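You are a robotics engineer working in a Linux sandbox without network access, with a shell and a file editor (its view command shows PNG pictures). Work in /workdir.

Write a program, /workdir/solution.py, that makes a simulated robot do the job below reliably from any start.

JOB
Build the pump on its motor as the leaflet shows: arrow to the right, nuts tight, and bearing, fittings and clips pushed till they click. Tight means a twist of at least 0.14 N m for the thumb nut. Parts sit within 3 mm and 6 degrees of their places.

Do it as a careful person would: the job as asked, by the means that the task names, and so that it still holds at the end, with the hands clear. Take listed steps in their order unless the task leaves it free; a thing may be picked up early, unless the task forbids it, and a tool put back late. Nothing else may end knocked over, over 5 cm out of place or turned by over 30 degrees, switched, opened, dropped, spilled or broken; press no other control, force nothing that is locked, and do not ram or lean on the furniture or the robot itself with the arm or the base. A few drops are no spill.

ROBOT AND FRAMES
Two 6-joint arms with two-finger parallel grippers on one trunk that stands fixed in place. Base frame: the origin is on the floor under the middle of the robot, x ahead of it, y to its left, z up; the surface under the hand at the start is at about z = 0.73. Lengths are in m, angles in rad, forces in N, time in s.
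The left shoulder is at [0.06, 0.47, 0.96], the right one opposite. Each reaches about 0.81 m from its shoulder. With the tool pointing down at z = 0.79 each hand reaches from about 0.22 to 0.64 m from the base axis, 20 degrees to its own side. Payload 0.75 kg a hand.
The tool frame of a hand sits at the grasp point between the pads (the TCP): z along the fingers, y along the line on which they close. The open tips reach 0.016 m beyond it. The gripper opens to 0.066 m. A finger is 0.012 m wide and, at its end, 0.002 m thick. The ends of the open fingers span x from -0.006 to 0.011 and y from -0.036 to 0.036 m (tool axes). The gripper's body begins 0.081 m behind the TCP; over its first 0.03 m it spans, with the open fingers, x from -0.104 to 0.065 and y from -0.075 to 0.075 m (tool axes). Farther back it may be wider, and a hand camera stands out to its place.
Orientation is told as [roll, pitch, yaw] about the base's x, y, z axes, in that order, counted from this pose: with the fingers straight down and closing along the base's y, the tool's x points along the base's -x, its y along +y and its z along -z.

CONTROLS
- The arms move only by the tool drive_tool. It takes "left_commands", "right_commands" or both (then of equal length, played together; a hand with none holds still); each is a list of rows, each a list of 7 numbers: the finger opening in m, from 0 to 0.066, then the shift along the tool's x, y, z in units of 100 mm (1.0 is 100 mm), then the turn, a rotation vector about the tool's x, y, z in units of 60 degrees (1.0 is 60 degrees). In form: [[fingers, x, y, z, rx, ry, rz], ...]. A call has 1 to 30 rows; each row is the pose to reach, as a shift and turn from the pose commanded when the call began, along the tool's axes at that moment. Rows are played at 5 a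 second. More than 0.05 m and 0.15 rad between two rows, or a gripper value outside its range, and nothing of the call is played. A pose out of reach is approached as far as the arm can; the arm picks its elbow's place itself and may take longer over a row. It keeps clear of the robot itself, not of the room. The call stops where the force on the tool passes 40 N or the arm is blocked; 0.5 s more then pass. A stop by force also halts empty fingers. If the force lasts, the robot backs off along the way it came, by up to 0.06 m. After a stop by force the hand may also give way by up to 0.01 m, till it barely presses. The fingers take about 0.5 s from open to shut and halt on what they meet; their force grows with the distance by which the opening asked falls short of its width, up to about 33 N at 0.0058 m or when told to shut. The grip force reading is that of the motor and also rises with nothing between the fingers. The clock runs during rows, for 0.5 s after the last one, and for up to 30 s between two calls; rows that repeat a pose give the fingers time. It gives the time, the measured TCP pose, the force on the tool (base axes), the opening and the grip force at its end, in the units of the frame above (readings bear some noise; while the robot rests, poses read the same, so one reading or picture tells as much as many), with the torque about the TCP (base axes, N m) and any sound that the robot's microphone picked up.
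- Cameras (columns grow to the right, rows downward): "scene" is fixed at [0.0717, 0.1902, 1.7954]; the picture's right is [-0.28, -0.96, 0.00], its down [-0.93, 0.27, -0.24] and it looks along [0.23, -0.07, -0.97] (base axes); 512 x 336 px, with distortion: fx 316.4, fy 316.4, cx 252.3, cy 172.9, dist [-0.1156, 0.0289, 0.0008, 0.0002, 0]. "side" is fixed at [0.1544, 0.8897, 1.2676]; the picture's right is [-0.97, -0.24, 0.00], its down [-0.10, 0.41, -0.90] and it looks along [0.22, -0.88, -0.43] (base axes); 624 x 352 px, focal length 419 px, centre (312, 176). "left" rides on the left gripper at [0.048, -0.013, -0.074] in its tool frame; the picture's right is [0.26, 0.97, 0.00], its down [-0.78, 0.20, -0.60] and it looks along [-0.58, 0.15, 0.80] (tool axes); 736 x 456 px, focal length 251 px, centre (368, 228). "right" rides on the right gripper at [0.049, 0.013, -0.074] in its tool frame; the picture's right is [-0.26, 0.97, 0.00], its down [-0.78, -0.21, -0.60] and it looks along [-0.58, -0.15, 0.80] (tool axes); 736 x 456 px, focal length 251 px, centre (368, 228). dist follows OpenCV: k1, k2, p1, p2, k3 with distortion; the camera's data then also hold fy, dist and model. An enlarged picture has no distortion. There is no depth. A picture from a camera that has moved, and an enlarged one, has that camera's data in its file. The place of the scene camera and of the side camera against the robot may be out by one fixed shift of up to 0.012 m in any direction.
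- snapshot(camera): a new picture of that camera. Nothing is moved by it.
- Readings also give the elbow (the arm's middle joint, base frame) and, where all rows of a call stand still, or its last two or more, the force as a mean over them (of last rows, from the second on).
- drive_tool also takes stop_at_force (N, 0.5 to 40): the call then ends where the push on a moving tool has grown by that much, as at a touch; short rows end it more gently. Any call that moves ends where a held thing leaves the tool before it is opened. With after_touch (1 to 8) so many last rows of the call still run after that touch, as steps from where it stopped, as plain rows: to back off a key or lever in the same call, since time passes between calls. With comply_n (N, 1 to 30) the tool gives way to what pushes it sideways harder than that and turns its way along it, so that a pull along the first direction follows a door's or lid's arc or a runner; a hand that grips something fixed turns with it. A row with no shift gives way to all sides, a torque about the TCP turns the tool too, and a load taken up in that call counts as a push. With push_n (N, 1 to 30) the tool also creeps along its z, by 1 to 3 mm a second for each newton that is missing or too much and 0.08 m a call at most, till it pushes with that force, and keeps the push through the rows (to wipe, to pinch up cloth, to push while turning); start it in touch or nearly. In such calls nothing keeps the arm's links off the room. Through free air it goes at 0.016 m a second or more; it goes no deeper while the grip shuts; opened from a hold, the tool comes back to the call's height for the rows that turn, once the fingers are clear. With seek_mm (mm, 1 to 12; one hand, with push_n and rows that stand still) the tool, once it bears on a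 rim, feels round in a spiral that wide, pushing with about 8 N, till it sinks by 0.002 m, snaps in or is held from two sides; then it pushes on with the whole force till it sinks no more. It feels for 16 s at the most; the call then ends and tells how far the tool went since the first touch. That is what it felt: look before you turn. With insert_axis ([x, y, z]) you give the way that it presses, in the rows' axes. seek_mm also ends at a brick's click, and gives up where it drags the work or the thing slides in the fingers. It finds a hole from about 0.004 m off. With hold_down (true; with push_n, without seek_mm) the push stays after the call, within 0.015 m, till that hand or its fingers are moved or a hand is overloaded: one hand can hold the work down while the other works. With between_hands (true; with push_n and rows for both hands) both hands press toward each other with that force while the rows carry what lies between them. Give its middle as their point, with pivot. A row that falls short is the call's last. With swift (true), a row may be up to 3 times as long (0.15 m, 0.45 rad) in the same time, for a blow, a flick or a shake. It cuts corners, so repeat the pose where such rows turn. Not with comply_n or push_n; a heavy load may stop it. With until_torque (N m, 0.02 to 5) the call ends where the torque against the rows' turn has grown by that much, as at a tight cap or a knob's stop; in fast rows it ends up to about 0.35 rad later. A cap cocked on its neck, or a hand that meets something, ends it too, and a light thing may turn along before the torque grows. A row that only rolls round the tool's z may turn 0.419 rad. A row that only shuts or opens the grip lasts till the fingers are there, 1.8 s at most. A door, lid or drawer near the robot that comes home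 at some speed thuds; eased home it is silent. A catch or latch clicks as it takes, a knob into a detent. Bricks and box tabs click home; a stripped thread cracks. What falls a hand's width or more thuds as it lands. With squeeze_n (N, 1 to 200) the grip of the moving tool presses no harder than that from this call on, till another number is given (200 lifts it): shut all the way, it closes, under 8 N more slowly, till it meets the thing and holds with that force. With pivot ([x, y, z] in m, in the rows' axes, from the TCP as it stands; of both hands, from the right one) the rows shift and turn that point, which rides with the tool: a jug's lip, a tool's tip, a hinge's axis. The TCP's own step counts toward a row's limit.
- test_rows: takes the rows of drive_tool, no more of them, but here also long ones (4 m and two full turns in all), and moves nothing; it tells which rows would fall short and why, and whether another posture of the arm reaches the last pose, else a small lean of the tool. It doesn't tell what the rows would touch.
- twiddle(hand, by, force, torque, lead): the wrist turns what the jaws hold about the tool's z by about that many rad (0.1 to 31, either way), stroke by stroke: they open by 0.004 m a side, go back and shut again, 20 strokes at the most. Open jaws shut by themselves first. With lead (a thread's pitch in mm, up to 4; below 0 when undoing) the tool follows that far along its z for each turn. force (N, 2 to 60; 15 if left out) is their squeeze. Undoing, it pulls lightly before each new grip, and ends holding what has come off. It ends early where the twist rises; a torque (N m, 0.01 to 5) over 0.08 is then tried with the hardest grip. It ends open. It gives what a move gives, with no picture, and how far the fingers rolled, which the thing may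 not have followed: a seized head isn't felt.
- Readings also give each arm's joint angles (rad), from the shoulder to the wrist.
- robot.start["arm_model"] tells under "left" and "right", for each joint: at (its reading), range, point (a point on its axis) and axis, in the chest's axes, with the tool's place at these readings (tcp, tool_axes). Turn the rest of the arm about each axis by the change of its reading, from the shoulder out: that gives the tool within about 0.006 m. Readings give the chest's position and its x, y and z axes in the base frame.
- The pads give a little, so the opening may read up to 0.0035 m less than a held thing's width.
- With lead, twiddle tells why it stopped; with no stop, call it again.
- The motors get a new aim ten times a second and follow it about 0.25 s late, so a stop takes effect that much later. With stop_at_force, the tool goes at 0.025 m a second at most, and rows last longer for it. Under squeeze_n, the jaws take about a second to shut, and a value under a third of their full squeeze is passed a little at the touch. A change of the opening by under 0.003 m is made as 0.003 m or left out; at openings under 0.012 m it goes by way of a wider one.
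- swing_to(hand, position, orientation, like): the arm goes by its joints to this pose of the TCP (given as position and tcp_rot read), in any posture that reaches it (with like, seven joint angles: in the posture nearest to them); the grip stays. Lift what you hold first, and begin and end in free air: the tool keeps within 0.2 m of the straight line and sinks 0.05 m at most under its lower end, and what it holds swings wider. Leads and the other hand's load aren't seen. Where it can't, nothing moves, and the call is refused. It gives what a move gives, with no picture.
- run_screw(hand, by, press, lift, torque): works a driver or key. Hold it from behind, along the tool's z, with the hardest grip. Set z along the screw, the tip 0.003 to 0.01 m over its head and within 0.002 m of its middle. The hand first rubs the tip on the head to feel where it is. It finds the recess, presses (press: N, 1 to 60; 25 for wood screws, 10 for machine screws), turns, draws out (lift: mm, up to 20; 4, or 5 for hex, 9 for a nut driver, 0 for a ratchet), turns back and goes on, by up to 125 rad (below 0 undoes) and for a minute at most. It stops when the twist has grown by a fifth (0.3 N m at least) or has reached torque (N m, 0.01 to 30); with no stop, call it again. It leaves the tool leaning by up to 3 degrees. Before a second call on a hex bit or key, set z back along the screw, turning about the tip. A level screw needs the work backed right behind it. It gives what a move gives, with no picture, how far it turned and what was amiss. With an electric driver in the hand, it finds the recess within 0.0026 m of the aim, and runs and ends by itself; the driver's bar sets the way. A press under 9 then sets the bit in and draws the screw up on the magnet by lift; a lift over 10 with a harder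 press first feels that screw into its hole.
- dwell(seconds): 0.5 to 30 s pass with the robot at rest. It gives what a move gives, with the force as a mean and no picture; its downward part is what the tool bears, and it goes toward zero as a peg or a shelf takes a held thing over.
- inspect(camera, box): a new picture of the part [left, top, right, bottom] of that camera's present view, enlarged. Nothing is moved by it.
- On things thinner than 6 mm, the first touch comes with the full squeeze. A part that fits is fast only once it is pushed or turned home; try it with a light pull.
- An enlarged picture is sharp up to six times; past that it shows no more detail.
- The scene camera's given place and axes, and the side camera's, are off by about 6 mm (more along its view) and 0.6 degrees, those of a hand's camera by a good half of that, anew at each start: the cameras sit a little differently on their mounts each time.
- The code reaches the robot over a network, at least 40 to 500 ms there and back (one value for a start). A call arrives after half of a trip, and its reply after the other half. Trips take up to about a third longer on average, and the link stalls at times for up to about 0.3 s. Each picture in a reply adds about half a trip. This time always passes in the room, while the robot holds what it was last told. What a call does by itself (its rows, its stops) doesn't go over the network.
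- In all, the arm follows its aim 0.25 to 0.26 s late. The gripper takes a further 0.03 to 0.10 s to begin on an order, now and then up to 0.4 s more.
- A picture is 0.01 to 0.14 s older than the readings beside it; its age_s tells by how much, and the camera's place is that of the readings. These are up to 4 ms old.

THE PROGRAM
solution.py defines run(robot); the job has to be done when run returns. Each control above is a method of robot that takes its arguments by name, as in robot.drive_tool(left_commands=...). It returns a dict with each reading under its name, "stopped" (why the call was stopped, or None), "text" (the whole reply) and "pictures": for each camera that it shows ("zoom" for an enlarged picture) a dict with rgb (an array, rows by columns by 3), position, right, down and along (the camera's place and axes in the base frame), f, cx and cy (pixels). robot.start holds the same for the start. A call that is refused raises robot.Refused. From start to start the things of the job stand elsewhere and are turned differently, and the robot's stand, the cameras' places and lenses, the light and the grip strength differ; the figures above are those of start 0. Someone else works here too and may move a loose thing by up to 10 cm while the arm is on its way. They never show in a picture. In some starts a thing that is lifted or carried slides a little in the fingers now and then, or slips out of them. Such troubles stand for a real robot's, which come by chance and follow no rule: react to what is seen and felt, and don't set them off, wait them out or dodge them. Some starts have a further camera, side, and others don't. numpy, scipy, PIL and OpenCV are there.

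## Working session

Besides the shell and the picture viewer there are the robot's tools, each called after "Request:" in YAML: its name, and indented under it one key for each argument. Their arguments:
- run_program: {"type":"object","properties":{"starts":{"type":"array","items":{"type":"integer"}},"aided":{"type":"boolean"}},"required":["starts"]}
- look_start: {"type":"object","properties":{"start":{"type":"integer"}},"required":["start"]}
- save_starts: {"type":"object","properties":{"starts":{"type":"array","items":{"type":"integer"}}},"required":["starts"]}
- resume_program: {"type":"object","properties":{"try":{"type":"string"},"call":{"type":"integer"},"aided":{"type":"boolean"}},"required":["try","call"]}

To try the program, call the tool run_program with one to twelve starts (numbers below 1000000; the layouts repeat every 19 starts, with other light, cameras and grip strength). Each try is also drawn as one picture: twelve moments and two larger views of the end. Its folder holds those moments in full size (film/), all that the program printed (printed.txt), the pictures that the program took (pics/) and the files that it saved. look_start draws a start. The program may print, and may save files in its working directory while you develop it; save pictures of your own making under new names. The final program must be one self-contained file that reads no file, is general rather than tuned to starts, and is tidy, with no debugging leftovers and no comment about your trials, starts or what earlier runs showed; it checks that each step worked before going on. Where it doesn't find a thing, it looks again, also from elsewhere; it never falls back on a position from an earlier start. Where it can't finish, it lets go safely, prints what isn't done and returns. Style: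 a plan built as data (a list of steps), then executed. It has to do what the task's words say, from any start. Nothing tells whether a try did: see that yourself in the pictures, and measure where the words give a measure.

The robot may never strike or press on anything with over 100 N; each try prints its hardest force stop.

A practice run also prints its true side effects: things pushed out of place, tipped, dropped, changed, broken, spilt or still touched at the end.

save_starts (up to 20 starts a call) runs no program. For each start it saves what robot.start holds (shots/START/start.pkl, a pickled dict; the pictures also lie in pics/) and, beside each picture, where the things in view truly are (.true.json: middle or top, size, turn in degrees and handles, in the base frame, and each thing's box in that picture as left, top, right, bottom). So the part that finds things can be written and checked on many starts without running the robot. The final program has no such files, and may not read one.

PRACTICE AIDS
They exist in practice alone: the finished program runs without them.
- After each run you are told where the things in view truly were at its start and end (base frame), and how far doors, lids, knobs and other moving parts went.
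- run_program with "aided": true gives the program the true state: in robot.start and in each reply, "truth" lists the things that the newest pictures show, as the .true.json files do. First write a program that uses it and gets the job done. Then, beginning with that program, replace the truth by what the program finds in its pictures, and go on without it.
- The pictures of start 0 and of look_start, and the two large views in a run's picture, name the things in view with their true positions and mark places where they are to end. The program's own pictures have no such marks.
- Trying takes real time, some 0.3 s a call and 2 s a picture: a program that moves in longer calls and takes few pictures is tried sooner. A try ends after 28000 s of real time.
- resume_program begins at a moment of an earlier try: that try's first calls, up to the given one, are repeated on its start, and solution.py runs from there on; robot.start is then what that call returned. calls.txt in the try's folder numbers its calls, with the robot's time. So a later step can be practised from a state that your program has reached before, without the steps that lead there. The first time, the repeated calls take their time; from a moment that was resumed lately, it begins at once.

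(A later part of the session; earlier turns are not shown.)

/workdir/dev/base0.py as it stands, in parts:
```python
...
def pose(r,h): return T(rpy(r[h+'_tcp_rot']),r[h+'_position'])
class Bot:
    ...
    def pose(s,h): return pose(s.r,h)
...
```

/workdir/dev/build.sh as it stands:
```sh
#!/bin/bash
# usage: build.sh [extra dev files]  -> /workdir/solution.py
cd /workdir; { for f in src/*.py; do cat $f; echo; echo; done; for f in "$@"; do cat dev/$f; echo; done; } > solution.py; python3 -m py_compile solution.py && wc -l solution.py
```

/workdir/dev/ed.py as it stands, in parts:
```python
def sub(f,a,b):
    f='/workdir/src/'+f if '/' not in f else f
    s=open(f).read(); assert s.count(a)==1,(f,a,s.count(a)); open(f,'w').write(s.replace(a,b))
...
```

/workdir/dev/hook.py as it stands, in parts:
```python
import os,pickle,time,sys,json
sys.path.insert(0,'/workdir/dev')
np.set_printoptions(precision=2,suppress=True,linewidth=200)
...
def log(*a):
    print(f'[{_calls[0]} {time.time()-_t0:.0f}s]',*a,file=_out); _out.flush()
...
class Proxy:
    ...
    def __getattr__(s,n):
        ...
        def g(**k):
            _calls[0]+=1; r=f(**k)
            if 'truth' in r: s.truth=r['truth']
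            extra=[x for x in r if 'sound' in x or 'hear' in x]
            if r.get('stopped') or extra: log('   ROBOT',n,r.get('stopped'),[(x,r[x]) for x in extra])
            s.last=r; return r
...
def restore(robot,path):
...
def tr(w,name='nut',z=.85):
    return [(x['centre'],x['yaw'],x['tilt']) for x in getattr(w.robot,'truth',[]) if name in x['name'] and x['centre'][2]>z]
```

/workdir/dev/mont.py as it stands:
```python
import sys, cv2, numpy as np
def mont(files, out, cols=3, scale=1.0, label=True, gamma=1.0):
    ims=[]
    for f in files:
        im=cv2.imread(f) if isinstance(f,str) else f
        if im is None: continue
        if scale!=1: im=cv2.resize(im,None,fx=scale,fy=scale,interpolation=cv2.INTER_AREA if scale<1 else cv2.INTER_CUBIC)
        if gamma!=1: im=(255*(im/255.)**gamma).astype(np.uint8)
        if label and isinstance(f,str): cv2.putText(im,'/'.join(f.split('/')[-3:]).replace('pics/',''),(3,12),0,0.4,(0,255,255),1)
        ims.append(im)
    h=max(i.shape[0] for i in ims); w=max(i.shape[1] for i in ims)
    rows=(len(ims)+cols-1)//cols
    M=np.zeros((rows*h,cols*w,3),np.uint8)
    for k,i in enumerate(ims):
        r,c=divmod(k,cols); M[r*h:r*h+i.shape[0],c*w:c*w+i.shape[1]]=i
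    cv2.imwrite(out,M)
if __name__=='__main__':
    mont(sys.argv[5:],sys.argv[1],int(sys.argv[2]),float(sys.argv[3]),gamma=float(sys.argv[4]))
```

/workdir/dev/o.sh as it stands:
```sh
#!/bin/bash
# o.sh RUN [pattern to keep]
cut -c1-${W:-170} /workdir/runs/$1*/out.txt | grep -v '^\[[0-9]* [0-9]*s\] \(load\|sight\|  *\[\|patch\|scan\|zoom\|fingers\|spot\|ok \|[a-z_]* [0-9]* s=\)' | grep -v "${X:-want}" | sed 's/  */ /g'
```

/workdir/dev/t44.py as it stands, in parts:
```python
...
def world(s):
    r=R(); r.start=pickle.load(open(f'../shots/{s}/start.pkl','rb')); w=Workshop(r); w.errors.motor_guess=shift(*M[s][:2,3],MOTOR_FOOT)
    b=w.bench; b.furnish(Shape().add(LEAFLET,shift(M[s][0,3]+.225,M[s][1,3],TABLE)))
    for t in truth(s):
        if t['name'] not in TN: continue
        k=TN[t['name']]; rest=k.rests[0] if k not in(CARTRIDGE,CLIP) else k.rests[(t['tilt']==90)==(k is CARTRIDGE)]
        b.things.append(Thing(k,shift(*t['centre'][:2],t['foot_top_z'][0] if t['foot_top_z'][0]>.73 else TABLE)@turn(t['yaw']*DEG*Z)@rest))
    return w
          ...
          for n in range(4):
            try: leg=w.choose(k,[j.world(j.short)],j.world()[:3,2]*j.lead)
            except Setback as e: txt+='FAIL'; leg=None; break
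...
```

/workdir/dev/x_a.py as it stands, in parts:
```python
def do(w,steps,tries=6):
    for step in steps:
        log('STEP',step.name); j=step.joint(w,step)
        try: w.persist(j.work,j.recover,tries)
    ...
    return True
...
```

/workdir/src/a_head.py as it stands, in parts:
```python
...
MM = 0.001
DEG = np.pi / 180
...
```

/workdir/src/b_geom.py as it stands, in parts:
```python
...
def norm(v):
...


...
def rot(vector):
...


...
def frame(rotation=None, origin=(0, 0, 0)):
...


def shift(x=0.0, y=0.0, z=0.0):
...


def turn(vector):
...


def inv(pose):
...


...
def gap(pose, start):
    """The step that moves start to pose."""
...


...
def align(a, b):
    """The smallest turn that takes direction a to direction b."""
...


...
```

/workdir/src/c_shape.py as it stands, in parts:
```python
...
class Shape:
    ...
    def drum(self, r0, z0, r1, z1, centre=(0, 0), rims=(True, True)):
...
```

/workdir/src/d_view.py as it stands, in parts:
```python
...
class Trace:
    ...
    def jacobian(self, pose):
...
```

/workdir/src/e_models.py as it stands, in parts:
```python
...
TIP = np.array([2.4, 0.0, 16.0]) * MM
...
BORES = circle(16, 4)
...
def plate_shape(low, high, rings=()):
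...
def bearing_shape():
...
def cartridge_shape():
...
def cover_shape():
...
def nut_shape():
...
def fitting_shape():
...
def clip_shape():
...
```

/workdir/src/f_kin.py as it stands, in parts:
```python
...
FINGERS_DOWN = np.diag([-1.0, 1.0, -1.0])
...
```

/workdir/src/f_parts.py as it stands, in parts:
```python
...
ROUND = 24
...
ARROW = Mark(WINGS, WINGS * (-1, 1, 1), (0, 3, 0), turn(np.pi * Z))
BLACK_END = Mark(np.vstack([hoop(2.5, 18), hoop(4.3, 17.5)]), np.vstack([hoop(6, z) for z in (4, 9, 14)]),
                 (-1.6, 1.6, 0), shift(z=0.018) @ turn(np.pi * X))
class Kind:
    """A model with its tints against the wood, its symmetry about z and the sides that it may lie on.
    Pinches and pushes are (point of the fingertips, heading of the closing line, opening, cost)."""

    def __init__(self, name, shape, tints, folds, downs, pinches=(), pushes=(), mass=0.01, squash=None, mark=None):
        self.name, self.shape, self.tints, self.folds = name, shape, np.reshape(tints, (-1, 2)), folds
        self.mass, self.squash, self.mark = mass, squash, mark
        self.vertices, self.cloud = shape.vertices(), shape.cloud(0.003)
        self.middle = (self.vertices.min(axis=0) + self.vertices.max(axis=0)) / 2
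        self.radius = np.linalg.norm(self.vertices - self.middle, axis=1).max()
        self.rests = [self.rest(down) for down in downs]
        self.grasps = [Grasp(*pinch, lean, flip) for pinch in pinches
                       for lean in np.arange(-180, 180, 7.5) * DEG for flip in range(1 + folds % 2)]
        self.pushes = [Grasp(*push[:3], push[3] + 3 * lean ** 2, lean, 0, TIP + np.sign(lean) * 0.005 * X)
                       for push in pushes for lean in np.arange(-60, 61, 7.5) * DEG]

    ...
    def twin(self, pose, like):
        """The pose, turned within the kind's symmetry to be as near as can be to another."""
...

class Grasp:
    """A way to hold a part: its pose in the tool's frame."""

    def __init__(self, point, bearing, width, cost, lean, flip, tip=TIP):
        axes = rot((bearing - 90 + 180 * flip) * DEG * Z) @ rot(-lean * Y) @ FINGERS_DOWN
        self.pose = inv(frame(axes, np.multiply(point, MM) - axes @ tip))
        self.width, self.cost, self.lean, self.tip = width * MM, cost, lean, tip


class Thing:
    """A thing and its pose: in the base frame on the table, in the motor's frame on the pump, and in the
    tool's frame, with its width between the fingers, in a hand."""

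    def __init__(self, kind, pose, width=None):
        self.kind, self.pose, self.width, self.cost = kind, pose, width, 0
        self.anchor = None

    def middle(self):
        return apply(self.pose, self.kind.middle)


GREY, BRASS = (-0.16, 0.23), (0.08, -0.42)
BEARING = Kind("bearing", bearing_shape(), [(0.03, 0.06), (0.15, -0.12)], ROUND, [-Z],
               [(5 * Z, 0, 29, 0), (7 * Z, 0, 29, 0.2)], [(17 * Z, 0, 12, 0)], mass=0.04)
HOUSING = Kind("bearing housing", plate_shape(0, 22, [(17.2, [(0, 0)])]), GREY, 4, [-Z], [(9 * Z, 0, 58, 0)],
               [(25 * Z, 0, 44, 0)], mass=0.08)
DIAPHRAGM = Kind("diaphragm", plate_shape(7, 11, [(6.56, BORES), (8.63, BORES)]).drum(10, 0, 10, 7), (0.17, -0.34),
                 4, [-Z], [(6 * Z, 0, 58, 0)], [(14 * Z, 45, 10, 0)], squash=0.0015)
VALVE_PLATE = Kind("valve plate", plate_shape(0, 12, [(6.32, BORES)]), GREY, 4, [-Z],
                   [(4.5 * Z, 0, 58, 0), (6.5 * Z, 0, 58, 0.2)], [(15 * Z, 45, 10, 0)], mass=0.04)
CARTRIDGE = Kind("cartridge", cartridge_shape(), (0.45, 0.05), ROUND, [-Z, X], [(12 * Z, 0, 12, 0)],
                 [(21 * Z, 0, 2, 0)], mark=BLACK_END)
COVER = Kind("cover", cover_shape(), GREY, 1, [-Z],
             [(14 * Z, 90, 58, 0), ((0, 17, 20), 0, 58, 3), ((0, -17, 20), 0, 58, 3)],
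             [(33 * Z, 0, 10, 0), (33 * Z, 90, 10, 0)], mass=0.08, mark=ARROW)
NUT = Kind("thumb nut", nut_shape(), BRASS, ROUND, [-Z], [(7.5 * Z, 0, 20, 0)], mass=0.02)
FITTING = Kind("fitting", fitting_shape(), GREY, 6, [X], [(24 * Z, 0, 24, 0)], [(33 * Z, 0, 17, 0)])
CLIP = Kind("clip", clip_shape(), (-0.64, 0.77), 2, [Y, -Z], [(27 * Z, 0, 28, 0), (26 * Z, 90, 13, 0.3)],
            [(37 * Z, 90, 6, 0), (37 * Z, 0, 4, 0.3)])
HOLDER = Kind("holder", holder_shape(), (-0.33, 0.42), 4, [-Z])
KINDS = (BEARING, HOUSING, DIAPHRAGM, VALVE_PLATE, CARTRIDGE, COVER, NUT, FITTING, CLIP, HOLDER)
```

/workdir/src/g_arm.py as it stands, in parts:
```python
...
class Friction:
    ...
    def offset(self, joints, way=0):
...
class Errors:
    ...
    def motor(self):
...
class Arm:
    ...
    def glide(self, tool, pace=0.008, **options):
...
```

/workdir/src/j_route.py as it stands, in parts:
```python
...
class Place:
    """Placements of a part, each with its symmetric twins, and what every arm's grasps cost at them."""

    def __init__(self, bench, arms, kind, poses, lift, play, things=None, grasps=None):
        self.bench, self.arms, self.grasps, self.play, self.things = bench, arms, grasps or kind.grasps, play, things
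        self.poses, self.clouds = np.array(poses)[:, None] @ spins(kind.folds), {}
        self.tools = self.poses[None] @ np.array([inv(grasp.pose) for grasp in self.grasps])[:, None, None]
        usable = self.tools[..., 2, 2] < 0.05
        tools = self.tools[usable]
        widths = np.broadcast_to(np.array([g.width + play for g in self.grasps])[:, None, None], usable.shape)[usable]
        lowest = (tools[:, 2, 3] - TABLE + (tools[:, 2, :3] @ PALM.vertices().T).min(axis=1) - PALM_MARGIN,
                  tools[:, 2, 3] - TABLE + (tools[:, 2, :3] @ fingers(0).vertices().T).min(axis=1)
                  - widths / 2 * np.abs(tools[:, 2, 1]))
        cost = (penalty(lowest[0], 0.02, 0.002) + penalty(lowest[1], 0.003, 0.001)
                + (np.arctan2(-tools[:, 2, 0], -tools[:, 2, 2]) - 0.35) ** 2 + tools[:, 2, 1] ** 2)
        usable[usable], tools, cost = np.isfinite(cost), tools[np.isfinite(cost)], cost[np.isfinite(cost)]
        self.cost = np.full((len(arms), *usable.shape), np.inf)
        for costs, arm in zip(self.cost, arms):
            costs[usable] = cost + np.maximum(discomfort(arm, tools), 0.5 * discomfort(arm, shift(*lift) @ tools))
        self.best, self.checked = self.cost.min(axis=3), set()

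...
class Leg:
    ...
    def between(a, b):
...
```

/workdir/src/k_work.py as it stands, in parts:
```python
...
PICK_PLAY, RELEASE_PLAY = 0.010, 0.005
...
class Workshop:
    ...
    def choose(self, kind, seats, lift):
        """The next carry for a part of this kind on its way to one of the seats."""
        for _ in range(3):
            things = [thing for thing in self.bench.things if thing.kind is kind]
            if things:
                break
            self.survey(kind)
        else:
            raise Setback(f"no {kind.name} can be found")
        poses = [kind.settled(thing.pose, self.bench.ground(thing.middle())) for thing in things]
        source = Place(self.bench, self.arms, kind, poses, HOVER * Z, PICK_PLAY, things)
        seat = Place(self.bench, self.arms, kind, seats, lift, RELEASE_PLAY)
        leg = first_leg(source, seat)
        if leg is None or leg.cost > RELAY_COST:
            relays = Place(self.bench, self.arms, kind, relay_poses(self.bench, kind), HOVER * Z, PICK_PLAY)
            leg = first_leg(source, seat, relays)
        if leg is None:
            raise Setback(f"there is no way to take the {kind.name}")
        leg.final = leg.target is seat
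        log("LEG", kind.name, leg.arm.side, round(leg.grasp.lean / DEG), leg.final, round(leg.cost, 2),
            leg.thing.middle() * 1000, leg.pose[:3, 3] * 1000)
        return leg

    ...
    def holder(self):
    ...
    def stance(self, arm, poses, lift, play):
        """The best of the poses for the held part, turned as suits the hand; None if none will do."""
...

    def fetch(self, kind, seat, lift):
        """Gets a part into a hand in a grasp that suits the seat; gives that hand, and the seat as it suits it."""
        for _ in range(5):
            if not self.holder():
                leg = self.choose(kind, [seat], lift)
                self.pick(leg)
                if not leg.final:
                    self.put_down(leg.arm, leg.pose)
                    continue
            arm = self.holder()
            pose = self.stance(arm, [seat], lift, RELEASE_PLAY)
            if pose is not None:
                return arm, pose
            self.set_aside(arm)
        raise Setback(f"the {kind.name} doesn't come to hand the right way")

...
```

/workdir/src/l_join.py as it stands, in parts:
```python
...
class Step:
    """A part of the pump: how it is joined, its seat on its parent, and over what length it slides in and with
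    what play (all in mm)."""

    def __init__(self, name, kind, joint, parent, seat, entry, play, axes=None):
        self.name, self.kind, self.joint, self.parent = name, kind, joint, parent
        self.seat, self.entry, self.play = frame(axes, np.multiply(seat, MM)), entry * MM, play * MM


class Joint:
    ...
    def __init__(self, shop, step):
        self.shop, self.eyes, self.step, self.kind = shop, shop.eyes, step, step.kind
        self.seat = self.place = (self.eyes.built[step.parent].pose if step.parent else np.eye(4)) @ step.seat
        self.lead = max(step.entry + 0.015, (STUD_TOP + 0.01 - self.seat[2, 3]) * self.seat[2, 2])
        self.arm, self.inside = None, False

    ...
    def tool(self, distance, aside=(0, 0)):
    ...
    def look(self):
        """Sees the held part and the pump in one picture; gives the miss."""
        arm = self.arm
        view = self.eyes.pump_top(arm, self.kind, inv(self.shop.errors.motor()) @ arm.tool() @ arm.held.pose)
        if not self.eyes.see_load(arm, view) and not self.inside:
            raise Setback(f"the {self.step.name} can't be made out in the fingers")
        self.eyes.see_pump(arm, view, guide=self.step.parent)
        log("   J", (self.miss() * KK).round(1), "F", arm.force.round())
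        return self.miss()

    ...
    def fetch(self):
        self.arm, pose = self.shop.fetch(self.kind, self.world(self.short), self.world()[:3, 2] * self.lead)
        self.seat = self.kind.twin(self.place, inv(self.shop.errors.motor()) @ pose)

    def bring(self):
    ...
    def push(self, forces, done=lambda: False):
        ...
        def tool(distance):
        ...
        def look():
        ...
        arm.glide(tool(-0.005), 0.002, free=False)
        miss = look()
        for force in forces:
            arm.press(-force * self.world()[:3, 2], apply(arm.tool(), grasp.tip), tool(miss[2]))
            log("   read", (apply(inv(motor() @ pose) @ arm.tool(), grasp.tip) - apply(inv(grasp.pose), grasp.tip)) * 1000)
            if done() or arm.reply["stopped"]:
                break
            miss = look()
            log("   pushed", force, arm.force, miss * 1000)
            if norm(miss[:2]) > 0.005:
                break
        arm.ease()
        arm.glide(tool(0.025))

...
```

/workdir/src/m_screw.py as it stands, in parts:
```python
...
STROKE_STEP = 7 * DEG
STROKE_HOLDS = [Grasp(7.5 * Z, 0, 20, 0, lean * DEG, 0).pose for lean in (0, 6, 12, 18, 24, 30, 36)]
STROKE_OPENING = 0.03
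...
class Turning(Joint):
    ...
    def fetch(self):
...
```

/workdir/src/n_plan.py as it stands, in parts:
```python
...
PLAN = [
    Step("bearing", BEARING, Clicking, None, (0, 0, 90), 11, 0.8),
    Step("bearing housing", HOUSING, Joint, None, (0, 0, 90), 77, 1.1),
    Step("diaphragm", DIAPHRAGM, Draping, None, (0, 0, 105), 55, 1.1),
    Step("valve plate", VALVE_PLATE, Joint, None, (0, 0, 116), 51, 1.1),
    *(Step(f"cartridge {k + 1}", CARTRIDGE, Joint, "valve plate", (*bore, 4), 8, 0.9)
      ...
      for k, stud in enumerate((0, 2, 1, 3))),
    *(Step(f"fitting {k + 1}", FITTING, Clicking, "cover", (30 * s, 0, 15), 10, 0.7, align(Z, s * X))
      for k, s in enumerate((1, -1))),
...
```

```bash
cd /workdir; python3 - <<'EOF'
import sys; sys.path.insert(0,'/workdir/dev')
from ed import sub,between
S='/workdir/src/'
sub(S+'l_join.py','''    """A part of the pump: how it is joined, its seat on its parent, and over what length it slides in and with
    what play (all in mm)."""

    def __init__(self, name, kind, joint, parent, seat, entry, play, axes=None):
        self.name, self.kind, self.joint, self.parent = name, kind, joint, parent
        self.seat, self.entry, self.play = frame(axes, np.multiply(seat, MM)), entry * MM, play * MM
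''','''    """A part of the pump: how it is joined, its seat on its parent, over what length it slides in and with what
    play (all in mm), and by how many degrees it may be turned in its seat."""

    def __init__(self, name, kind, joint, parent, seat, entry, play, axes=None, turned=(0,)):
        self.name, self.kind, self.joint, self.parent = name, kind, joint, parent
        self.seats = [frame(axes, np.multiply(seat, MM)) @ turn(angle * DEG * Z) for angle in turned]
        self.entry, self.play = entry * MM, play * MM
''')
sub(S+'l_join.py','''        self.seat = self.place = (self.eyes.built[step.parent].pose if step.parent else np.eye(4)) @ step.seat
''','''        self.places = (self.eyes.built[step.parent].pose if step.parent else np.eye(4)) @ np.array(step.seats)
        self.seat = self.place = self.places[0]
''')
sub(S+'l_join.py','''        self.arm, pose = self.shop.fetch(self.kind, self.world(self.short), self.world()[:3, 2] * self.lead)
        self.seat = self.kind.twin(self.place, inv(self.shop.errors.motor()) @ pose)
''','''        self.arm, pose = self.shop.fetch(self.kind, self.places @ shift(z=self.short), self.world()[:3, 2] * self.lead)
        self.place = min(self.places, key=lambda place: norm(gap(self.kind.twin(place, pose), pose)[3:]))
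        self.seat = self.kind.twin(self.place, pose)
''')
sub(S+'k_work.py','''    def fetch(self, kind, seat, lift):
        """Gets a part into a hand in a grasp that suits the seat; gives that hand, and the seat as it suits it."""
        for _ in range(5):
            if not self.holder():
                leg = self.choose(kind, [seat], lift)''','''    def fetch(self, kind, seats, lift):
        """Gets a part into a hand in a grasp that suits a seat on the motor; gives that hand and that seat."""
        for _ in range(5):
            if not self.holder():
                leg = self.choose(kind, self.errors.motor() @ seats, lift)''')
sub(S+'k_work.py','''            pose = self.stance(arm, [seat], lift, RELEASE_PLAY)
            if pose is not None:
                return arm, pose''','''            pose = self.stance(arm, self.errors.motor() @ seats, lift, RELEASE_PLAY)
            if pose is not None:
                return arm, inv(self.errors.motor()) @ pose''')
sub(S+'k_work.py','''        seat = Place(self.bench, self.arms, kind, seats, lift, RELEASE_PLAY)
''','''        seat = Place(self.bench, self.arms, kind, seats, lift, RELEASE_PLAY, final=True)
''')
sub(S+'j_route.py','''play, things=None, grasps=None):''','''play, things=None, grasps=None, final=False):''')
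sub(S+'j_route.py','''        self.best, self.checked = self.cost''','''        if final:
            self.cost += np.array([grasp.clumsy for grasp in self.grasps])[:, None, None]
        self.best, self.checked = self.cost''')
between(S+'f_parts.py','class Grasp:','class Thing:','''class Pinch:
    """Where the fingertips go on a part, the heading of their closing line and their opening (mm, degrees), what
    that costs, and how much more if the part is to be seated so."""

    def __init__(self, point, bearing, width, cost=0.0, clumsy=0.0):
        self.point, self.bearing, self.width = np.multiply(point, MM), bearing * DEG, width * MM
        self.cost, self.clumsy = cost, clumsy


class Grasp:
    """A pinch at a lean: the part's pose in the tool's frame."""

    def __init__(self, pinch, lean, flip=0, push=False):
        self.tip = TIP + push * np.sign(lean) * 0.005 * X
        axes = rot((pinch.bearing + np.pi * (flip - 0.5)) * Z) @ rot(-lean * Y) @ FINGERS_DOWN
        self.pose = inv(frame(axes, pinch.point - axes @ self.tip))
        self.width, self.cost, self.clumsy, self.lean = pinch.width, pinch.cost + 3 * push * lean ** 2, pinch.clumsy, lean


''')
sub(S+'f_parts.py','''    """A model with its tints against the wood, its symmetry about z and the sides that it may lie on.
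    Pinches and pushes are (point of the fingertips, heading of the closing line, opening, cost)."""''','''    """A model with its tints against the wood, its symmetry about z, the sides that it may lie on, and the
    pinches by which it is held and pushed."""''')
sub(S+'f_parts.py','''Grasp(*pinch, lean, flip) for pinch''','''Grasp(pinch, lean, flip) for pinch''')
sub(S+'f_parts.py','''        self.pushes = [Grasp(*push[:3], push[3] + 3 * lean ** 2, lean, 0, TIP + np.sign(lean) * 0.005 * X)
                       for push in pushes for lean in np.arange(-60, 61, 7.5) * DEG]''','''        self.pushes = [Grasp(pinch, lean, push=True) for pinch in pushes for lean in np.arange(-60, 61, 7.5) * DEG]''')
between(S+'f_parts.py','BEARING = Kind','HOLDER = Kind','''BEARING = Kind("bearing", bearing_shape(), [(0.03, 0.06), (0.15, -0.12)], ROUND, [-Z],
               [Pinch(5 * Z, 0, 29), Pinch(7 * Z, 0, 29, 0.2)], [Pinch(17 * Z, 0, 12)], mass=0.04)
HOUSING = Kind("bearing housing", plate_shape(0, 22, [(17.2, [(0, 0)])]), GREY, 4, [-Z], [Pinch(9 * Z, 0, 58)],
               [Pinch(25 * Z, 0, 44)], mass=0.08)
DIAPHRAGM = Kind("diaphragm", plate_shape(7, 11, [(6.56, BORES), (8.63, BORES)]).drum(10, 0, 10, 7), (0.17, -0.34),
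                 4, [-Z], [Pinch(6 * Z, 0, 58)], [Pinch(14 * Z, 45, 10)], squash=0.0015)
VALVE_PLATE = Kind("valve plate", plate_shape(0, 12, [(6.32, BORES)]), GREY, 4, [-Z],
                   [Pinch(4.5 * Z, 0, 58), Pinch(6.5 * Z, 0, 58, 0.2)], [Pinch(15 * Z, 45, 10)], mass=0.04)
CARTRIDGE = Kind("cartridge", cartridge_shape(), (0.45, 0.05), ROUND, [-Z, X], [Pinch(12 * Z, 0, 12)],
                 [Pinch(21 * Z, 0, 2)], mark=BLACK_END)
COVER = Kind("cover", cover_shape(), GREY, 1, [-Z],
             [Pinch(14 * Z, 90, 58), Pinch((0, 17, 20), 0, 58, 3), Pinch((0, -17, 20), 0, 58, 3)],
             [Pinch(33 * Z, 0, 10), Pinch(33 * Z, 90, 10)], mass=0.08, mark=ARROW)
KNURL = Pinch(7.5 * Z, 0, 20)
NUT = Kind("thumb nut", nut_shape(), BRASS, ROUND, [-Z], [KNURL], mass=0.02)
FITTING = Kind("fitting", fitting_shape(), GREY, 6, [X], [Pinch(24 * Z, 0, 24)], [Pinch(33 * Z, 0, 17)])
CLIP = Kind("clip", clip_shape(), (-0.64, 0.77), 2, [Y, -Z], [Pinch(27 * Z, 0, 28, clumsy=6), Pinch(26 * Z, 90, 13)],
            [Pinch(37 * Z, 90, 6), Pinch(37 * Z, 0, 4, 0.3)])
''')
sub(S+'m_screw.py','Grasp(7.5 * Z, 0, 20, 0, lean * DEG, 0)','Grasp(KNURL, lean * DEG)')
sub(S+'n_plan.py','align(Z, s * X))','align(Z, s * X), (0, 30))')
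sub('/workdir/dev/t44.py','[j.world(j.short)]','w.errors.motor()@j.places@shift(z=j.short)')
EOF
cat dev/ed.py; cd dev; (python3 t44.py 'range(13,17)' 0 1 2 3 4 5 6 7 8 9 > o1.txt 2>&1 &  python3 t44.py 'range(13,17)' 10 11 12 13 14 15 16 17 18 > o2.txt 2>&1; wait; cat o1.txt o2.txt | grep -v LEG | sed 's/([^)]*)//g')
```

```text
def sub(f,a,b):
    f='/workdir/src/'+f if '/' not in f else f
    s=open(f).read(); assert s.count(a)==1,(f,a,s.count(a)); open(f,'w').write(s.replace(a,b))
def between(f,a,b,new):
    f='/workdir/src/'+f if '/' not in f else f
    s=open(f).read(); i=s.index(a); j=s.index(b,i+1) if b else len(s); open(f,'w').write(s[:i]+new+s[j:])
0 [ 0.46 -0.  ] fitt:r8/-30>8/0=0.9  fitt:l-8/30>-8/30=3.1  clip:r-38/-0>>r15/0>15/0=1.9  clip:r-38/-0>>l15/0>15/0=2.1  2s
1 [ 0.41 -0.1 ] fitt:r-0/-30>-0/0=0.7  fitt:l8/-30>8/30=1.0  clip:r-38/-0>>r-0/0>-0/0=1.1  clip:r15/-0>>l-38/-0>>r-0/0>-0/0=1.2  2s
2 [0.45 0.15] fitt:l0/30>-0/-0=0.7  fitt:l8/30>8/0=0.9  clip:r45/-0>>r-38/-0>>l-0/0>-0/0=1.1  clip:l-30/-0>>l-0/0>-0/0=1.1  2s
3 [0.41 0.01] fitt:r-0/-30>-0/0=0.7  fitt:l-0/-30>-0/0=0.6  clip:r-0/-0>>r-38/-0>>r7/0>7/0=1.5  clip:r-38/-0>>l-0/0>-0/0=1.3  3s
4 [0.5  0.01] fitt:r-0/-30>-0/-30=0.9  fitt:l-0/-30>-0/30=0.9  clip:r-23/-0>68/0=7.9  clip:r15/-0>>l-30/-0>60/0=7.6  1s
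5 [ 0.45 -0.06] fitt:r-0/-30>-0/0=0.7  fitt:l-0/-30>-0/30=0.9  clip:r-38/-0>>r-0/0>-0/0=1.1  clip:r-38/-0>>r15/0>15/0=2.4  2s
6 [ 0.46 -0.06] fitt:r-0/-30>-0/0=0.7  fitt:l-0/-30>-0/30=0.9  clip:r15/-0>>l-38/-0>>r7/0>7/0=1.3  clip:r-38/-0>>r15/0>15/0=2.5  2s
7 [ 0.42 -0.1 ] fitt:r-0/-30>-0/0=0.7  fitt:l8/-30>8/30=1.0  clip:FAIL  clip:r15/-0>>l-38/-0>>r-0/0>-0/0=1.2  2s
8 [0.42 0.09] fitt:l8/30>8/-0=0.8  fitt:r0/30>>l-0/-30>-0/0=0.7  clip:r-38/-0>>l7/0>7/0=1.3  clip:r-38/-0>>l-0/0>-0/0=1.1  2s
9 [0.41 0.09] fitt:l8/30>8/-0=0.7  fitt:r0/30>>l-0/-30>-0/0=0.7  clip:r8/-0>>r-38/-0>>l-0/0>-0/0=1.2  clip:r23/-0>>r-38/-0>>l7/0>7/0=1.3  3s
10 [ 0.41 -0.11] fitt:r-0/-30>-0/0=0.6  fitt:l8/-30>8/30=1.0  clip:r-30/-0>>r-0/0>-0/0=1.1  clip:r15/-0>>l-38/-0>>r-0/0>-0/0=1.1  2s
11 [ 0.4 -0.1] fitt:r-0/-30>-0/0=0.7  fitt:l8/-30>8/30=1.0  clip:r-38/-0>>r-0/0>-0/0=1.2  clip:r15/-0>>l-38/-0>>r-0/0>-0/0=1.1  2s
12 [0.45 0.15] fitt:l0/30>-0/-0=0.7  fitt:l15/30>15/0=1.1  clip:r-38/-0>>l-0/0>-0/0=1.1  clip:l-30/-0>>l-0/0>-0/0=1.2  1s
13 [ 0.46 -0.04] fitt:r-0/-30>-0/0=0.6  fitt:l-0/-30>-0/30=0.9  clip:r-38/-0>>r7/0>7/0=1.4  clip:r15/-0>>l-38/-0>52/0=7.7  2s
14 [0.42 0.2 ] fitt:l0/30>-0/-0=0.6  fitt:r0/30>>l-0/-30>-0/0=0.6  clip:r-38/-0>>l-0/0>-0/0=1.1  clip:l-38/-0>>l-0/0>-0/0=1.2  2s
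15 [ 0.5  -0.19] fitt:r-0/-30>-0/0=0.6  fitt:l-0/-30>>r8/30>8/-0=0.8  clip:r23/-0>>l-38/-0>>r7/0>7/0=1.3  clip:r15/-0>>l-38/-0>>r-0/0>-0/0=1.1  3s
16 [ 0.41 -0.08] fitt:r-0/-30>-0/0=0.6  fitt:l-0/-30>-0/30=0.9  clip:r-38/-0>>r-0/0>-0/0=1.1  clip:r15/-0>>l-38/-0>>r7/0>7/0=1.3  2s
17 [ 0.47 -0.06] fitt:r-0/-30>-0/0=0.6  fitt:l15/30>15/30=2.6  clip:r15/-0>>l-38/-0>>r7/0>7/0=1.3  clip:r15/-0>>l-38/-0>52/0=7.6  3s
18 [ 0.42 -0.09] fitt:r-0/-30>-0/0=0.6  fitt:l8/-30>8/30=1.0  clip:r-0/0>-0/0=1.1  clip:r15/-0>>l-38/-0>>r-0/0>-0/0=1.3  2s
```

```bash
cd /workdir; cat > dev/x_t.py <<'EOF'
def run(robot):
    w,_=restore(Proxy(robot),'/workdir/runs/031_start2/state_cover.pkl')
    do(w,PLAN[13:],3)
EOF
python3 - <<'EOF'
import sys; sys.path.insert(0,'/workdir/dev')
from ed import sub,between
sub('l_join.py','''"F", arm.force.round())''','''"F", arm.force.round(), tr(self.shop, self.kind.name.split()[-1], .83))''')
sub('/workdir/dev/hook.py',"if 'sound' in x or 'hear' in x]","if 'sound' in x or 'hear' in x]")
EOF
dev/build.sh hook.py x_a.py x_t.py
```

```text
2251 solution.py
```

Request:
resume_program:
  try: "031_start2"
  call: 422
  aided: true

```text
start 2: the program ran to its end; ended at 933 s after 172 calls; force stops 0; side effects: none; picture: runs/034_start2/film.png
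truly, at the start (base frame, m): bearing housing middle [0.539, 0.272, 0.741], turned 15.0 degrees; pump diaphragm middle [0.596, 0.185, 0.735], turned -14.0 degrees; valve plate middle [0.334, 0.124, 0.736], turned 28.0 degrees; valve cartridge middle [0.302, 0.295, 0.739], turned -126.0 degrees; valve cartridge middle [0.383, 0.25, 0.739], turned 74.0 degrees; valve cartridge middle [0.637, 0.387, 0.739], turned 116.0 degrees; valve cartridge middle [0.612, 0.266, 0.739], turned -159.0 degrees; pump cover middle [0.449, -0.28, 0.745], turned 4.0 degrees; drive bearing middle [0.452, 0.323, 0.737], turned 17.0 degrees; thumb nut middle [0.336, 0.019, 0.737], turned 69.0 degrees; thumb nut middle [0.284, 0.038, 0.737], turned 15.0 degrees; thumb nut middle [0.503, -0.036, 0.737], turned 71.0 degrees; thumb nut middle [0.398, -0.041, 0.737], turned 16.0 degrees; port fitting middle [0.409, 0.529, 0.742], turned 108.0 degrees; port clip middle [0.569, -0.013, 0.737], turned -76.0 degrees; port fitting middle [0.335, -0.13, 0.742], turned 72.0 degrees
truly, at the end (base frame, m): bearing housing middle [0.46, 0.15, 0.833], turned 0.0 degrees; pump diaphragm middle [0.46, 0.15, 0.842], turned 0.0 degrees; valve plate middle [0.46, 0.15, 0.854], turned 90.0 degrees; pump cover middle [0.46, 0.151, 0.875], turned -90.0 degrees; thumb nut middle [0.336, 0.019, 0.737], turned 69.0 degrees; thumb nut middle [0.284, 0.038, 0.737], turned 15.0 degrees; thumb nut middle [0.503, -0.036, 0.737], turned 71.0 degrees; thumb nut middle [0.398, -0.041, 0.737], turned 16.0 degrees; port fitting middle [0.461, 0.093, 0.875], turned 1.0 degrees; port clip middle [0.569, -0.013, 0.737], turned -76.0 degrees; port fitting middle [0.46, 0.208, 0.874], turned 0.0 degrees; port clip middle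 [0.274, -0.111, 0.744], turned 151.0 degrees; leaflet middle [0.782, 0.201, 0.863], turned -89.0 degrees; pump parts board middle [0.39, 0.42, 0.737], turned -90.0 degrees
```

```bash
cd /workdir; X='SAVED' W=200 dev/o.sh 034 | head -150
```

```text
[422 0s] STEP fitting 1
[422 0s] LEG fitting left 98 True 0.73 [412.12 518.12 743.65] [461.38 115.76 874.45]
[429 13s] miss [ 1.91 -11.3 22.14]
[431 15s] miss [-0.57 1.42 -0.35]
[432 17s] grip 0.0228 33.1
[434 20s] held [-0. -1.61 -1.23 -0.34 0.19 -0.04] [-0.58 -0.29 -1.69 -0.52 0.46 -0.25]
[437 35s] J [-1.8 -1.6 24.1 0.3 0.1 -0.6] F [-1. 1. -1.] [([0.459, 0.069, 0.874], 2.0, 89)]
[439 38s] J [ 0.8 -0.4 16.5 -0.2 0.2 0.4] F [ 2. -3. -0.] [([0.462, 0.076, 0.875], 3.0, 89)]
[441 41s] J [-1.1 0.2 14.9 0.2 0.1 -0.2] F [ 2. -1. 0.] [([0.46, 0.078, 0.875], 2.0, 89)]
[443 44s] J [-0.3 0.1 15.4 0.1 -0. 0.1] F [ 1. -2. 0.] [([0.461, 0.077, 0.875], 2.0, 89)]
[445 51s] J [ 0.3 0.8 6.3 -0.2 -0.7 0.1] F [ 1. -1. -1.] [([0.461, 0.087, 0.876], 2.0, 89)]
[447 61s] J [-0.5 0.1 0.7 -1.1 -0.3 -0.1] F [-1. -1. -1.] [([0.461, 0.092, 0.875], 2.0, 89)]
[449 71s] J [-0.7 0. 0.4 0.4 -1.7 1.5] F [ -0. -12. -0.] [([0.46, 0.093, 0.875], -2.0, 91)]
[450 79s] ROBOT drive_tool None [('heard', 'snap')]
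[454 88s] CHECK fitting 1 [-0.48 -0.39 -0.47 -0.06 -1.56 3.26]
[455 88s] STEP fitting 2
[455 88s] LEG fitting left 98 True 0.82 [ 330.62 -130.82 743.47] [461.39 175.79 874.43]
[462 98s] miss [ 1.73 -11.16 20.2 ]
[464 100s] miss [ 0.5 -0.68 1.08]
[465 101s] grip 0.0228 32.6
[467 104s] held [ 0.1 0.48 -0.06 0.75 0.66 -0.01] [ 0.6 -0.24 1.01 0.38 0.67 -0.05]
[470 115s] J [-2.4 0.1 28.7 0.3 0.8 -0.2] F [-1. -1. -1.] [([0.459, 0.093, 0.875], 1.0, 89), ([0.462, 0.237, 0.874], 2.0, 89)]
[472 118s] J [ 0.2 -0.9 15.3 -0.2 0. 0.3] F [ 0. 1. -1.] [([0.459, 0.093, 0.875], 1.0, 89), ([0.46, 0.223, 0.874], 2.0, 89)]
[474 126s] J [-1.1 -0.2 4.7 0.3 0.1 -0.1] F [ 2. -1. -1.] [([0.459, 0.093, 0.875], 0.0, 90), ([0.461, 0.212, 0.875], 1.0, 89)]
[476 136s] J [-0.9 -0.5 0.9 -0.5 -0.1 -0. ] F [-0. 1. 1.] [([0.461, 0.092, 0.875], 0.0, 90), ([0.461, 0.208, 0.875], 2.0, 89)]
[478 146s] J [-0.8 -0.3 0.5 1.5 1.6 1.4] F [-1. 12. -0.] [([0.461, 0.092, 0.875], 0.0, 90), ([0.461, 0.207, 0.874], 0.0, 91)]
[479 155s] ROBOT drive_tool None [('heard', 'snap')]
[483 167s] CHECK fitting 2 [-0.54 0.45 0.03 -0.15 0.05 2.96]
[484 168s] STEP clip 1
[484 168s] LEG clip right 52 False 5.03 [ 247.73 -125.46 737.17] [283.5 -43.5 730. ]
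[492 182s] miss [-14.67 -1.57 20.15]
[494 184s] miss [ 0.33 -0.79 0.05]
[495 185s] grip 0.0269 32.4
[497 189s] held [ 0.23 0.81 -0.09 -0.44 0.3 -0.52] [ 0.59 0.07 -0.09 -0.48 0.41 -0.42]
[503 207s] LEG clip left 0 True 1.17 [286.05 -42.35 747.33] [461.34 105.76 865.41]
[512 223s] miss [-1.36 0.5 24.24]
[514 225s] miss [-0.57 -1.57 1.28]
[516 226s] miss [-0.93 0.7 -0.72]
[517 227s] grip 0.0122 33.3
[519 230s] held [-0.04 -0.58 -0.62 -1.31 -0.34 0.19] [-0.91 0.14 -1.34 -1.35 -0.2 0.17]
[521 236s] J [-2.2 -3.6 42.9 0.1 0.1 0.8] F [ 0. -0. -1.] [([0.462, 0.113, 0.925], -89.0, 1)]
[523 239s] J [-0.3 -1.4 45.2 -0. 0.1 0.3] F [-3. 2. -1.] [([0.46, 0.111, 0.927], -89.0, 1)]
[525 243s] J [ 0.5 -1. 15.5 -0.2 -0.2 -0.1] F [-2. 1. -0.] [([0.459, 0.11, 0.898], -90.0, 1)]
[527 246s] J [-1.4 0.9 18. 0.1 0.3 0.1] F [ 2. -2. 0.] [([0.461, 0.108, 0.9], -90.0, 1)]
[529 249s] J [ 1.6 0.4 19.6 -0.2 -0.3 0. ] F [-2. 1. -2.] [([0.458, 0.109, 0.902], -90.0, 0)]
[531 252s] J [-1. 1. 16.4 0.1 0.3 -0. ] F [ 2. -2. 0.] [([0.461, 0.108, 0.899], -90.0, 1)]
[533 258s] J [ 0.6 -1. 6.2 -0.3 -0.2 0.2] F [-0. 1. -0.] [([0.459, 0.11, 0.889], -90.0, 1)]
[535 270s] J [-0.3 0. -0.4 -0. 0. -0.1] F [ 2. -2. 5.] [([0.46, 0.109, 0.883], -90.0, 1)]
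[537 280s] J [-0.1 -0.1 -1. -0. -0. -0.2] F [ 1. -0. 10.] [([0.46, 0.109, 0.882], -90.0, 1)]
[542 303s] CHECK clip 1 [-0.07 0.2 -0.75 0.51 0.29 -0.7 ]
[542 303s] PUSH left 7.499999999999999 0.006
[548 313s] tip [ 0.05 -0.72 3.55]
[551 328s] read [-1.8 -1.6 -5.87]
[552 330s] pushed 10 [ 0.18 -0.24 13.08] [-1.64 -1.42 -6.4 ]
[553 339s] read [-2.09 -1.11 -7.98]
[554 340s] pushed 16 [ 1.21 -1.35 19.28] [-1.92 -1.34 -8.1 ]
[555 348s] read [-2.16 -1.74 -8.23]
[556 350s] pushed 22 [ 1.19 -0.65 25.43] [-2.04 -1.51 -8.44]
[557 357s] read [-2.09 -1.52 -7.77]
[558 358s] pushed 28 [ 2.45 -1.21 34.51] [-2.33 -1.59 -8.41]
[559 366s] read [-3. -0.83 -8.84]
[560 367s] pushed 33 [ 2.05 -0.55 35.16] [-2.87 -1.17 -8.78]
[563 380s] CHECK clip 1 [ 0.56 2.45 -0.09 -0.4 1.24 -0.79]
[563 380s] SETBACK the clip 1 doesn't click
[565 382s] CHECK clip 1 [ 0.79 2.49 -0.96 -0.57 1.41 -0.46]
[565 382s] PUSH left 7.499999999999999 0.006
[570 388s] tip [-1.88 -1.2 1.57]
[572 390s] tip [-0.75 -0.8 -1.83]
[575 394s] read [ -7.43 3.62 -17.51]
[576 394s] pushed 10 [-0.05 0.03 0.99] [ -7.5 3.36 -17.91]
[579 400s] CHECK clip 1 [ 0.98 2.68 -1.14 -0.15 0.97 -0.7 ]
[579 400s] SETBACK the clip 1 doesn't click
[581 402s] CHECK clip 1 [ 1.15 2.57 -1.27 -0.42 0.67 -0.7 ]
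[581 402s] PUSH left 7.499999999999999 0.006
[586 408s] tip [0.08 1.12 3.08]
[589 415s] read [ -5.92 1.58 -19.04]
[590 416s] pushed 10 [ 0.3 -0.37 1.64] [ -5.65 2.35 -20.15]
[593 430s] CHECK clip 1 [ 0.79 2.48 -1.05 -0.65 1.53 -0.34]
[593 430s] SETBACK the clip 1 doesn't click
[594 431s] FAILED the clip 1 doesn't click
```

```bash
cd /workdir; grep -n 'load\|sight\|zoom' runs/034_start2/out.txt | sed -n '/\[53[1-9]\|\[54[0-9]\|\[55[0-9]\|\[56[0-9]/p' | cut -c1-90; ls runs/034_start2/fits | tail -5; ls start0/pics pics 2>/dev/null | head -30
```

```text
119:[531 252s] load 66 s=0.55 z=0.2 n=150 [ 1.44  0.1  40.62]
120:[531 252s] sight 67 s=0.79 z=1.4 n=404 [460.93 146.43 731.37]
122:[533 258s] load 68 s=0.57 z=0.3 n=142 [ 1.46  0.07 40.66]
123:[533 258s] sight 69 s=0.68 z=2.8 n=400 [461.47 145.73 731.98]
125:[535 270s] load 70 s=0.57 z=0.4 n=147 [ 1.41  0.08 40.6 ]
126:[535 270s] sight 71 s=0.68 z=2.1 n=355 [461.07 146.01 732.22]
128:[537 280s] load 72 s=0.54 z=0.3 n=141 [ 1.39  0.12 40.67]
129:[537 280s] sight 73 s=0.67 z=1.9 n=360 [461.07 146.08 732.23]
131:[542 303s] sight 74 s=0.78 z=1.8 n=435 [460.4  147.01 732.05]
132:[542 303s] sight 75 s=0.69 z=0.6 n=180 [461.38 105.9  864.76]
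135:[546 310s] sight 76 s=0.79 z=1.8 n=545 [460.19 146.36 731.92]
136:[548 313s] sight 77 s=0.78 z=2.2 n=453 [460.74 146.29 732.45]
138:[550 320s] sight 78 s=0.73 z=4.0 n=447 [461.23 146.4  732.69]
140:[552 330s] sight 79 s=0.60 z=3.3 n=444 [461.34 146.03 732.58]
143:[554 340s] sight 80 s=0.56 z=2.7 n=442 [461.09 146.73 732.12]
146:[556 350s] sight 81 s=0.56 z=2.5 n=443 [461.4  145.93 732.08]
149:[558 358s] sight 82 s=0.55 z=2.7 n=435 [461.87 146.27 732.66]
152:[560 367s] sight 83 s=0.57 z=3.0 n=431 [461.22 147.06 731.9 ]
154:[563 380s] sight 84 s=0.78 z=2.3 n=480 [461.96 146.12 731.68]
155:[563 380s] sight 85 s=0.39 z=2.4 n=232 [462.15 108.27 865.47]
158:[564 381s] zoom 86 setback
160:[565 382s] sight 87 s=0.80 z=1.7 n=473 [461.35 145.84 731.62]
161:[565 382s] sight 88 s=0.39 z=1.8 n=238 [462.28 108.06 864.63]
164:[568 385s] sight 89 s=0.79 z=1.8 n=544 [459.99 146.14 731.46]
0101_sight.jpg
0102_sight.jpg
0103_sight.jpg
0104_sight.jpg
0105_side_setback.jpg
pics:

start0/pics:
000_left.json
000_left.png
000_right.json
000_right.png
000_scene.json
000_scene.png
000_side.json
000_side.png
```

```bash
cd /workdir; python3 dev/mont.py dev/m.png 3 0.75 1 runs/034_start2/fits/00{66,72,73,75,77,78,79,85,86}*.jpg; ls runs/034_start2/pics | head -4; ls runs/034_start2/pics | wc -l
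```

```text
469_zoom.json
469_zoom.png
473_left.json
473_left.png
154
```

View /workdir/dev/m.png

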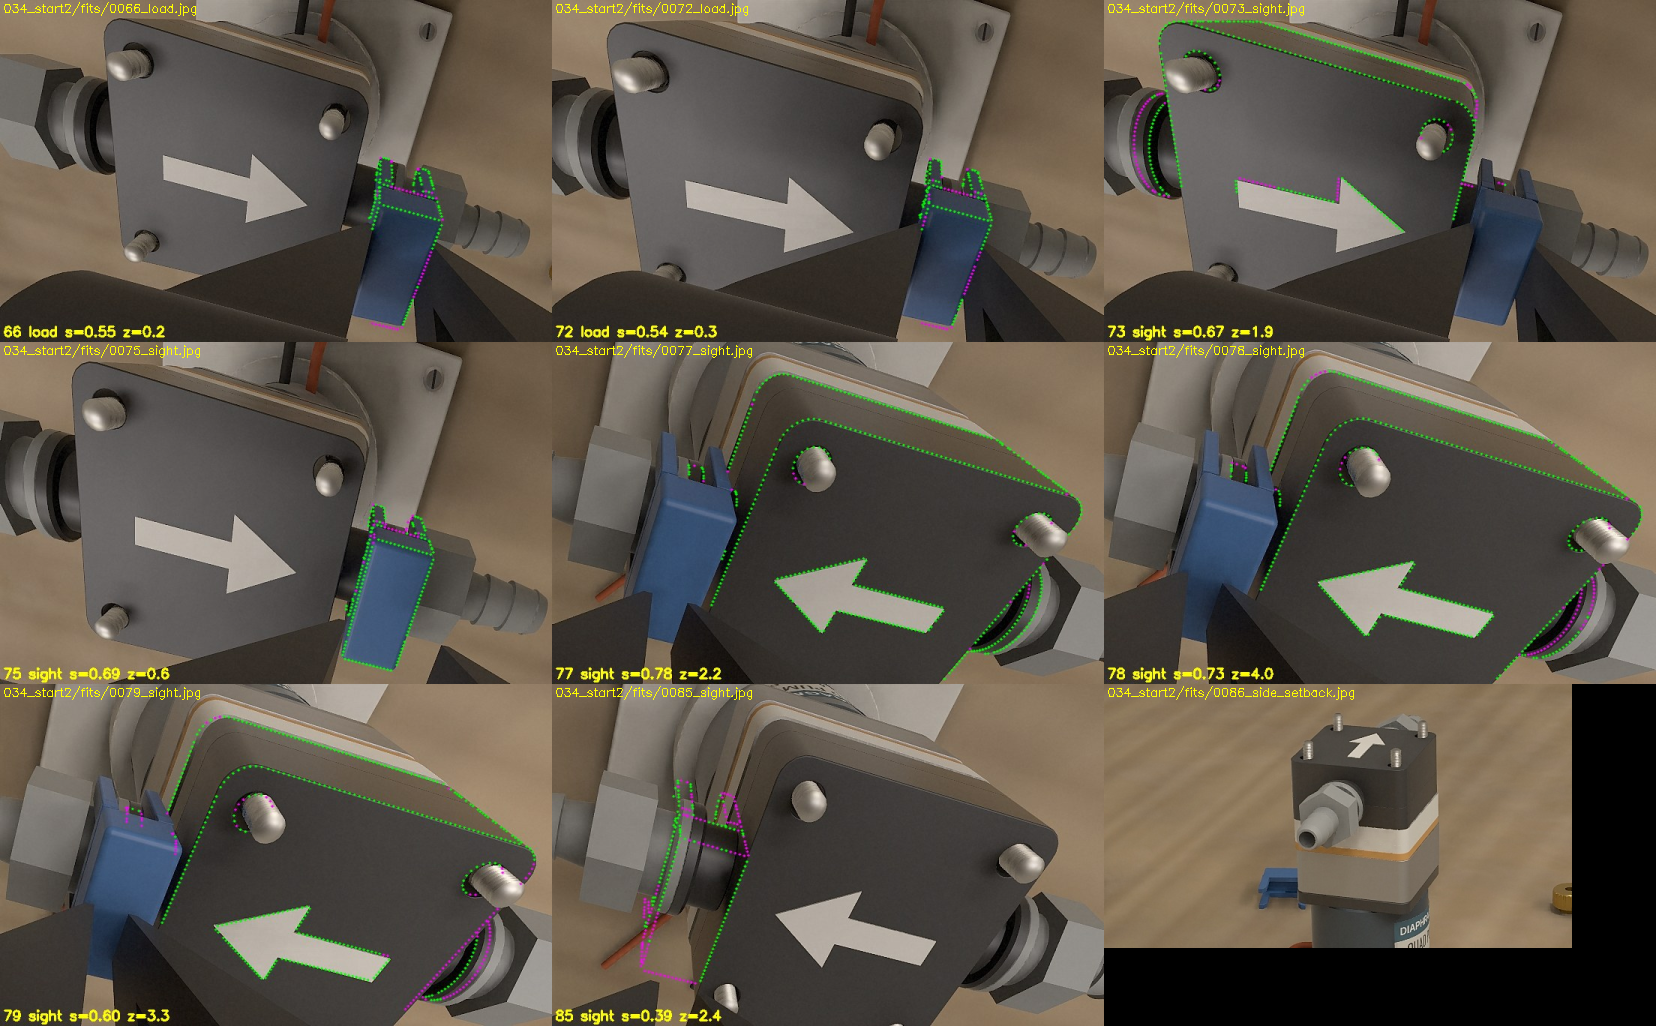

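```bash
cd /workdir; python3 - <<'EOF'
import sys; sys.path.insert(0,'/workdir/dev')
from ed import sub,between
sub('f_parts.py','[Pinch(37 * Z, 90, 6), Pinch(37 * Z, 0, 4, 0.3)]','[Pinch(37 * Z, 0, 17)]')
EOF
cat >> dev/hook.py <<'EOF'
def bends(arm):
    tau=-arm.linkage.jacobian(arm.joints).T@np.append(arm.force,arm.torque); d=arm.aim-arm.joints-arm.friction.offset(arm.joints)
    log('   BEND',(d*1000).round(),'tau',tau.round(2),'F',arm.force.round(1),arm.torque)
EOF
cat > dev/x_t.py <<'EOF'
class Ramp(Clicking):
    def drive(self):
        arm=self.arm; arm.glide(self.tool(-0.001), 0.003, free=False); self.look(); t0=arm.tool(); ax=self.world()[:3,2]
        for force in (3,6,9,12,15,18,21,24,27):
            self.lean(force); bends(arm); self.look(); adv=(t0[:3,3]-arm.tool()[:3,3])@ax; log('   lean',force,adv*1000,arm.held.pose[:3,3]*1000)
            if adv>.005 or arm.reply['stopped']: break
def run(robot):
    w,_=restore(Proxy(robot),'/workdir/runs/031_start2/state_cover.pkl')
    PLAN[13].joint=PLAN[15].joint=Ramp
    class Tips(Clicking):
        def drive(self): self.arm.glide(self.tool(-0.001), 0.003, free=False); self.look()
    PLAN[14].joint=PLAN[16].joint=Tips
    do(w,PLAN[13:],2)
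EOF
sed -i 's/            log("   pushed", force, arm.force, miss \* 1000)/            log("   pushed", force, arm.force, miss * 1000); bends(arm)/' src/l_join.py
dev/build.sh hook.py x_a.py x_t.py
```

```text
2264 solution.py
```

Request:
resume_program:
  try: "031_start2"
  call: 422
  aided: true

```text
start 2: the program ran to its end; ended at 1073 s after 251 calls; force stops 0; side effects: none; picture: runs/035_start2/film.png
truly, at the start (base frame, m): bearing housing middle [0.539, 0.272, 0.741], turned 15.0 degrees; pump diaphragm middle [0.596, 0.185, 0.735], turned -14.0 degrees; valve plate middle [0.334, 0.124, 0.736], turned 28.0 degrees; valve cartridge middle [0.302, 0.295, 0.739], turned -126.0 degrees; valve cartridge middle [0.383, 0.25, 0.739], turned 74.0 degrees; valve cartridge middle [0.637, 0.387, 0.739], turned 116.0 degrees; valve cartridge middle [0.612, 0.266, 0.739], turned -159.0 degrees; pump cover middle [0.449, -0.28, 0.745], turned 4.0 degrees; drive bearing middle [0.452, 0.323, 0.737], turned 17.0 degrees; thumb nut middle [0.336, 0.019, 0.737], turned 69.0 degrees; thumb nut middle [0.284, 0.038, 0.737], turned 15.0 degrees; thumb nut middle [0.503, -0.036, 0.737], turned 71.0 degrees; thumb nut middle [0.398, -0.041, 0.737], turned 16.0 degrees; port fitting middle [0.409, 0.529, 0.742], turned 108.0 degrees; port clip middle [0.569, -0.013, 0.737], turned -76.0 degrees; port fitting middle [0.335, -0.13, 0.742], turned 72.0 degrees
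truly, at the end (base frame, m): bearing housing middle [0.46, 0.15, 0.833], turned 0.0 degrees; pump diaphragm middle [0.46, 0.15, 0.842], turned 0.0 degrees; valve plate middle [0.46, 0.15, 0.854], turned 90.0 degrees; pump cover middle [0.459, 0.151, 0.875], turned -90.0 degrees; thumb nut middle [0.336, 0.019, 0.737], turned 69.0 degrees; thumb nut middle [0.284, 0.038, 0.737], turned 15.0 degrees; thumb nut middle [0.503, -0.036, 0.737], turned 71.0 degrees; thumb nut middle [0.398, -0.041, 0.737], turned 16.0 degrees; port fitting middle [0.459, 0.208, 0.874], turned 179.0 degrees; port clip middle [0.569, -0.013, 0.737], turned -76.0 degrees; port fitting middle [0.459, 0.093, 0.875], turned -179.0 degrees; port clip middle [0.459, 0.111, 0.883], turned 90.0 degrees; leaflet middle [0.782, 0.201, 0.863], turned -89.0 degrees; pump parts board middle [0.39, 0.42, 0.737], turned -90.0 degrees
```

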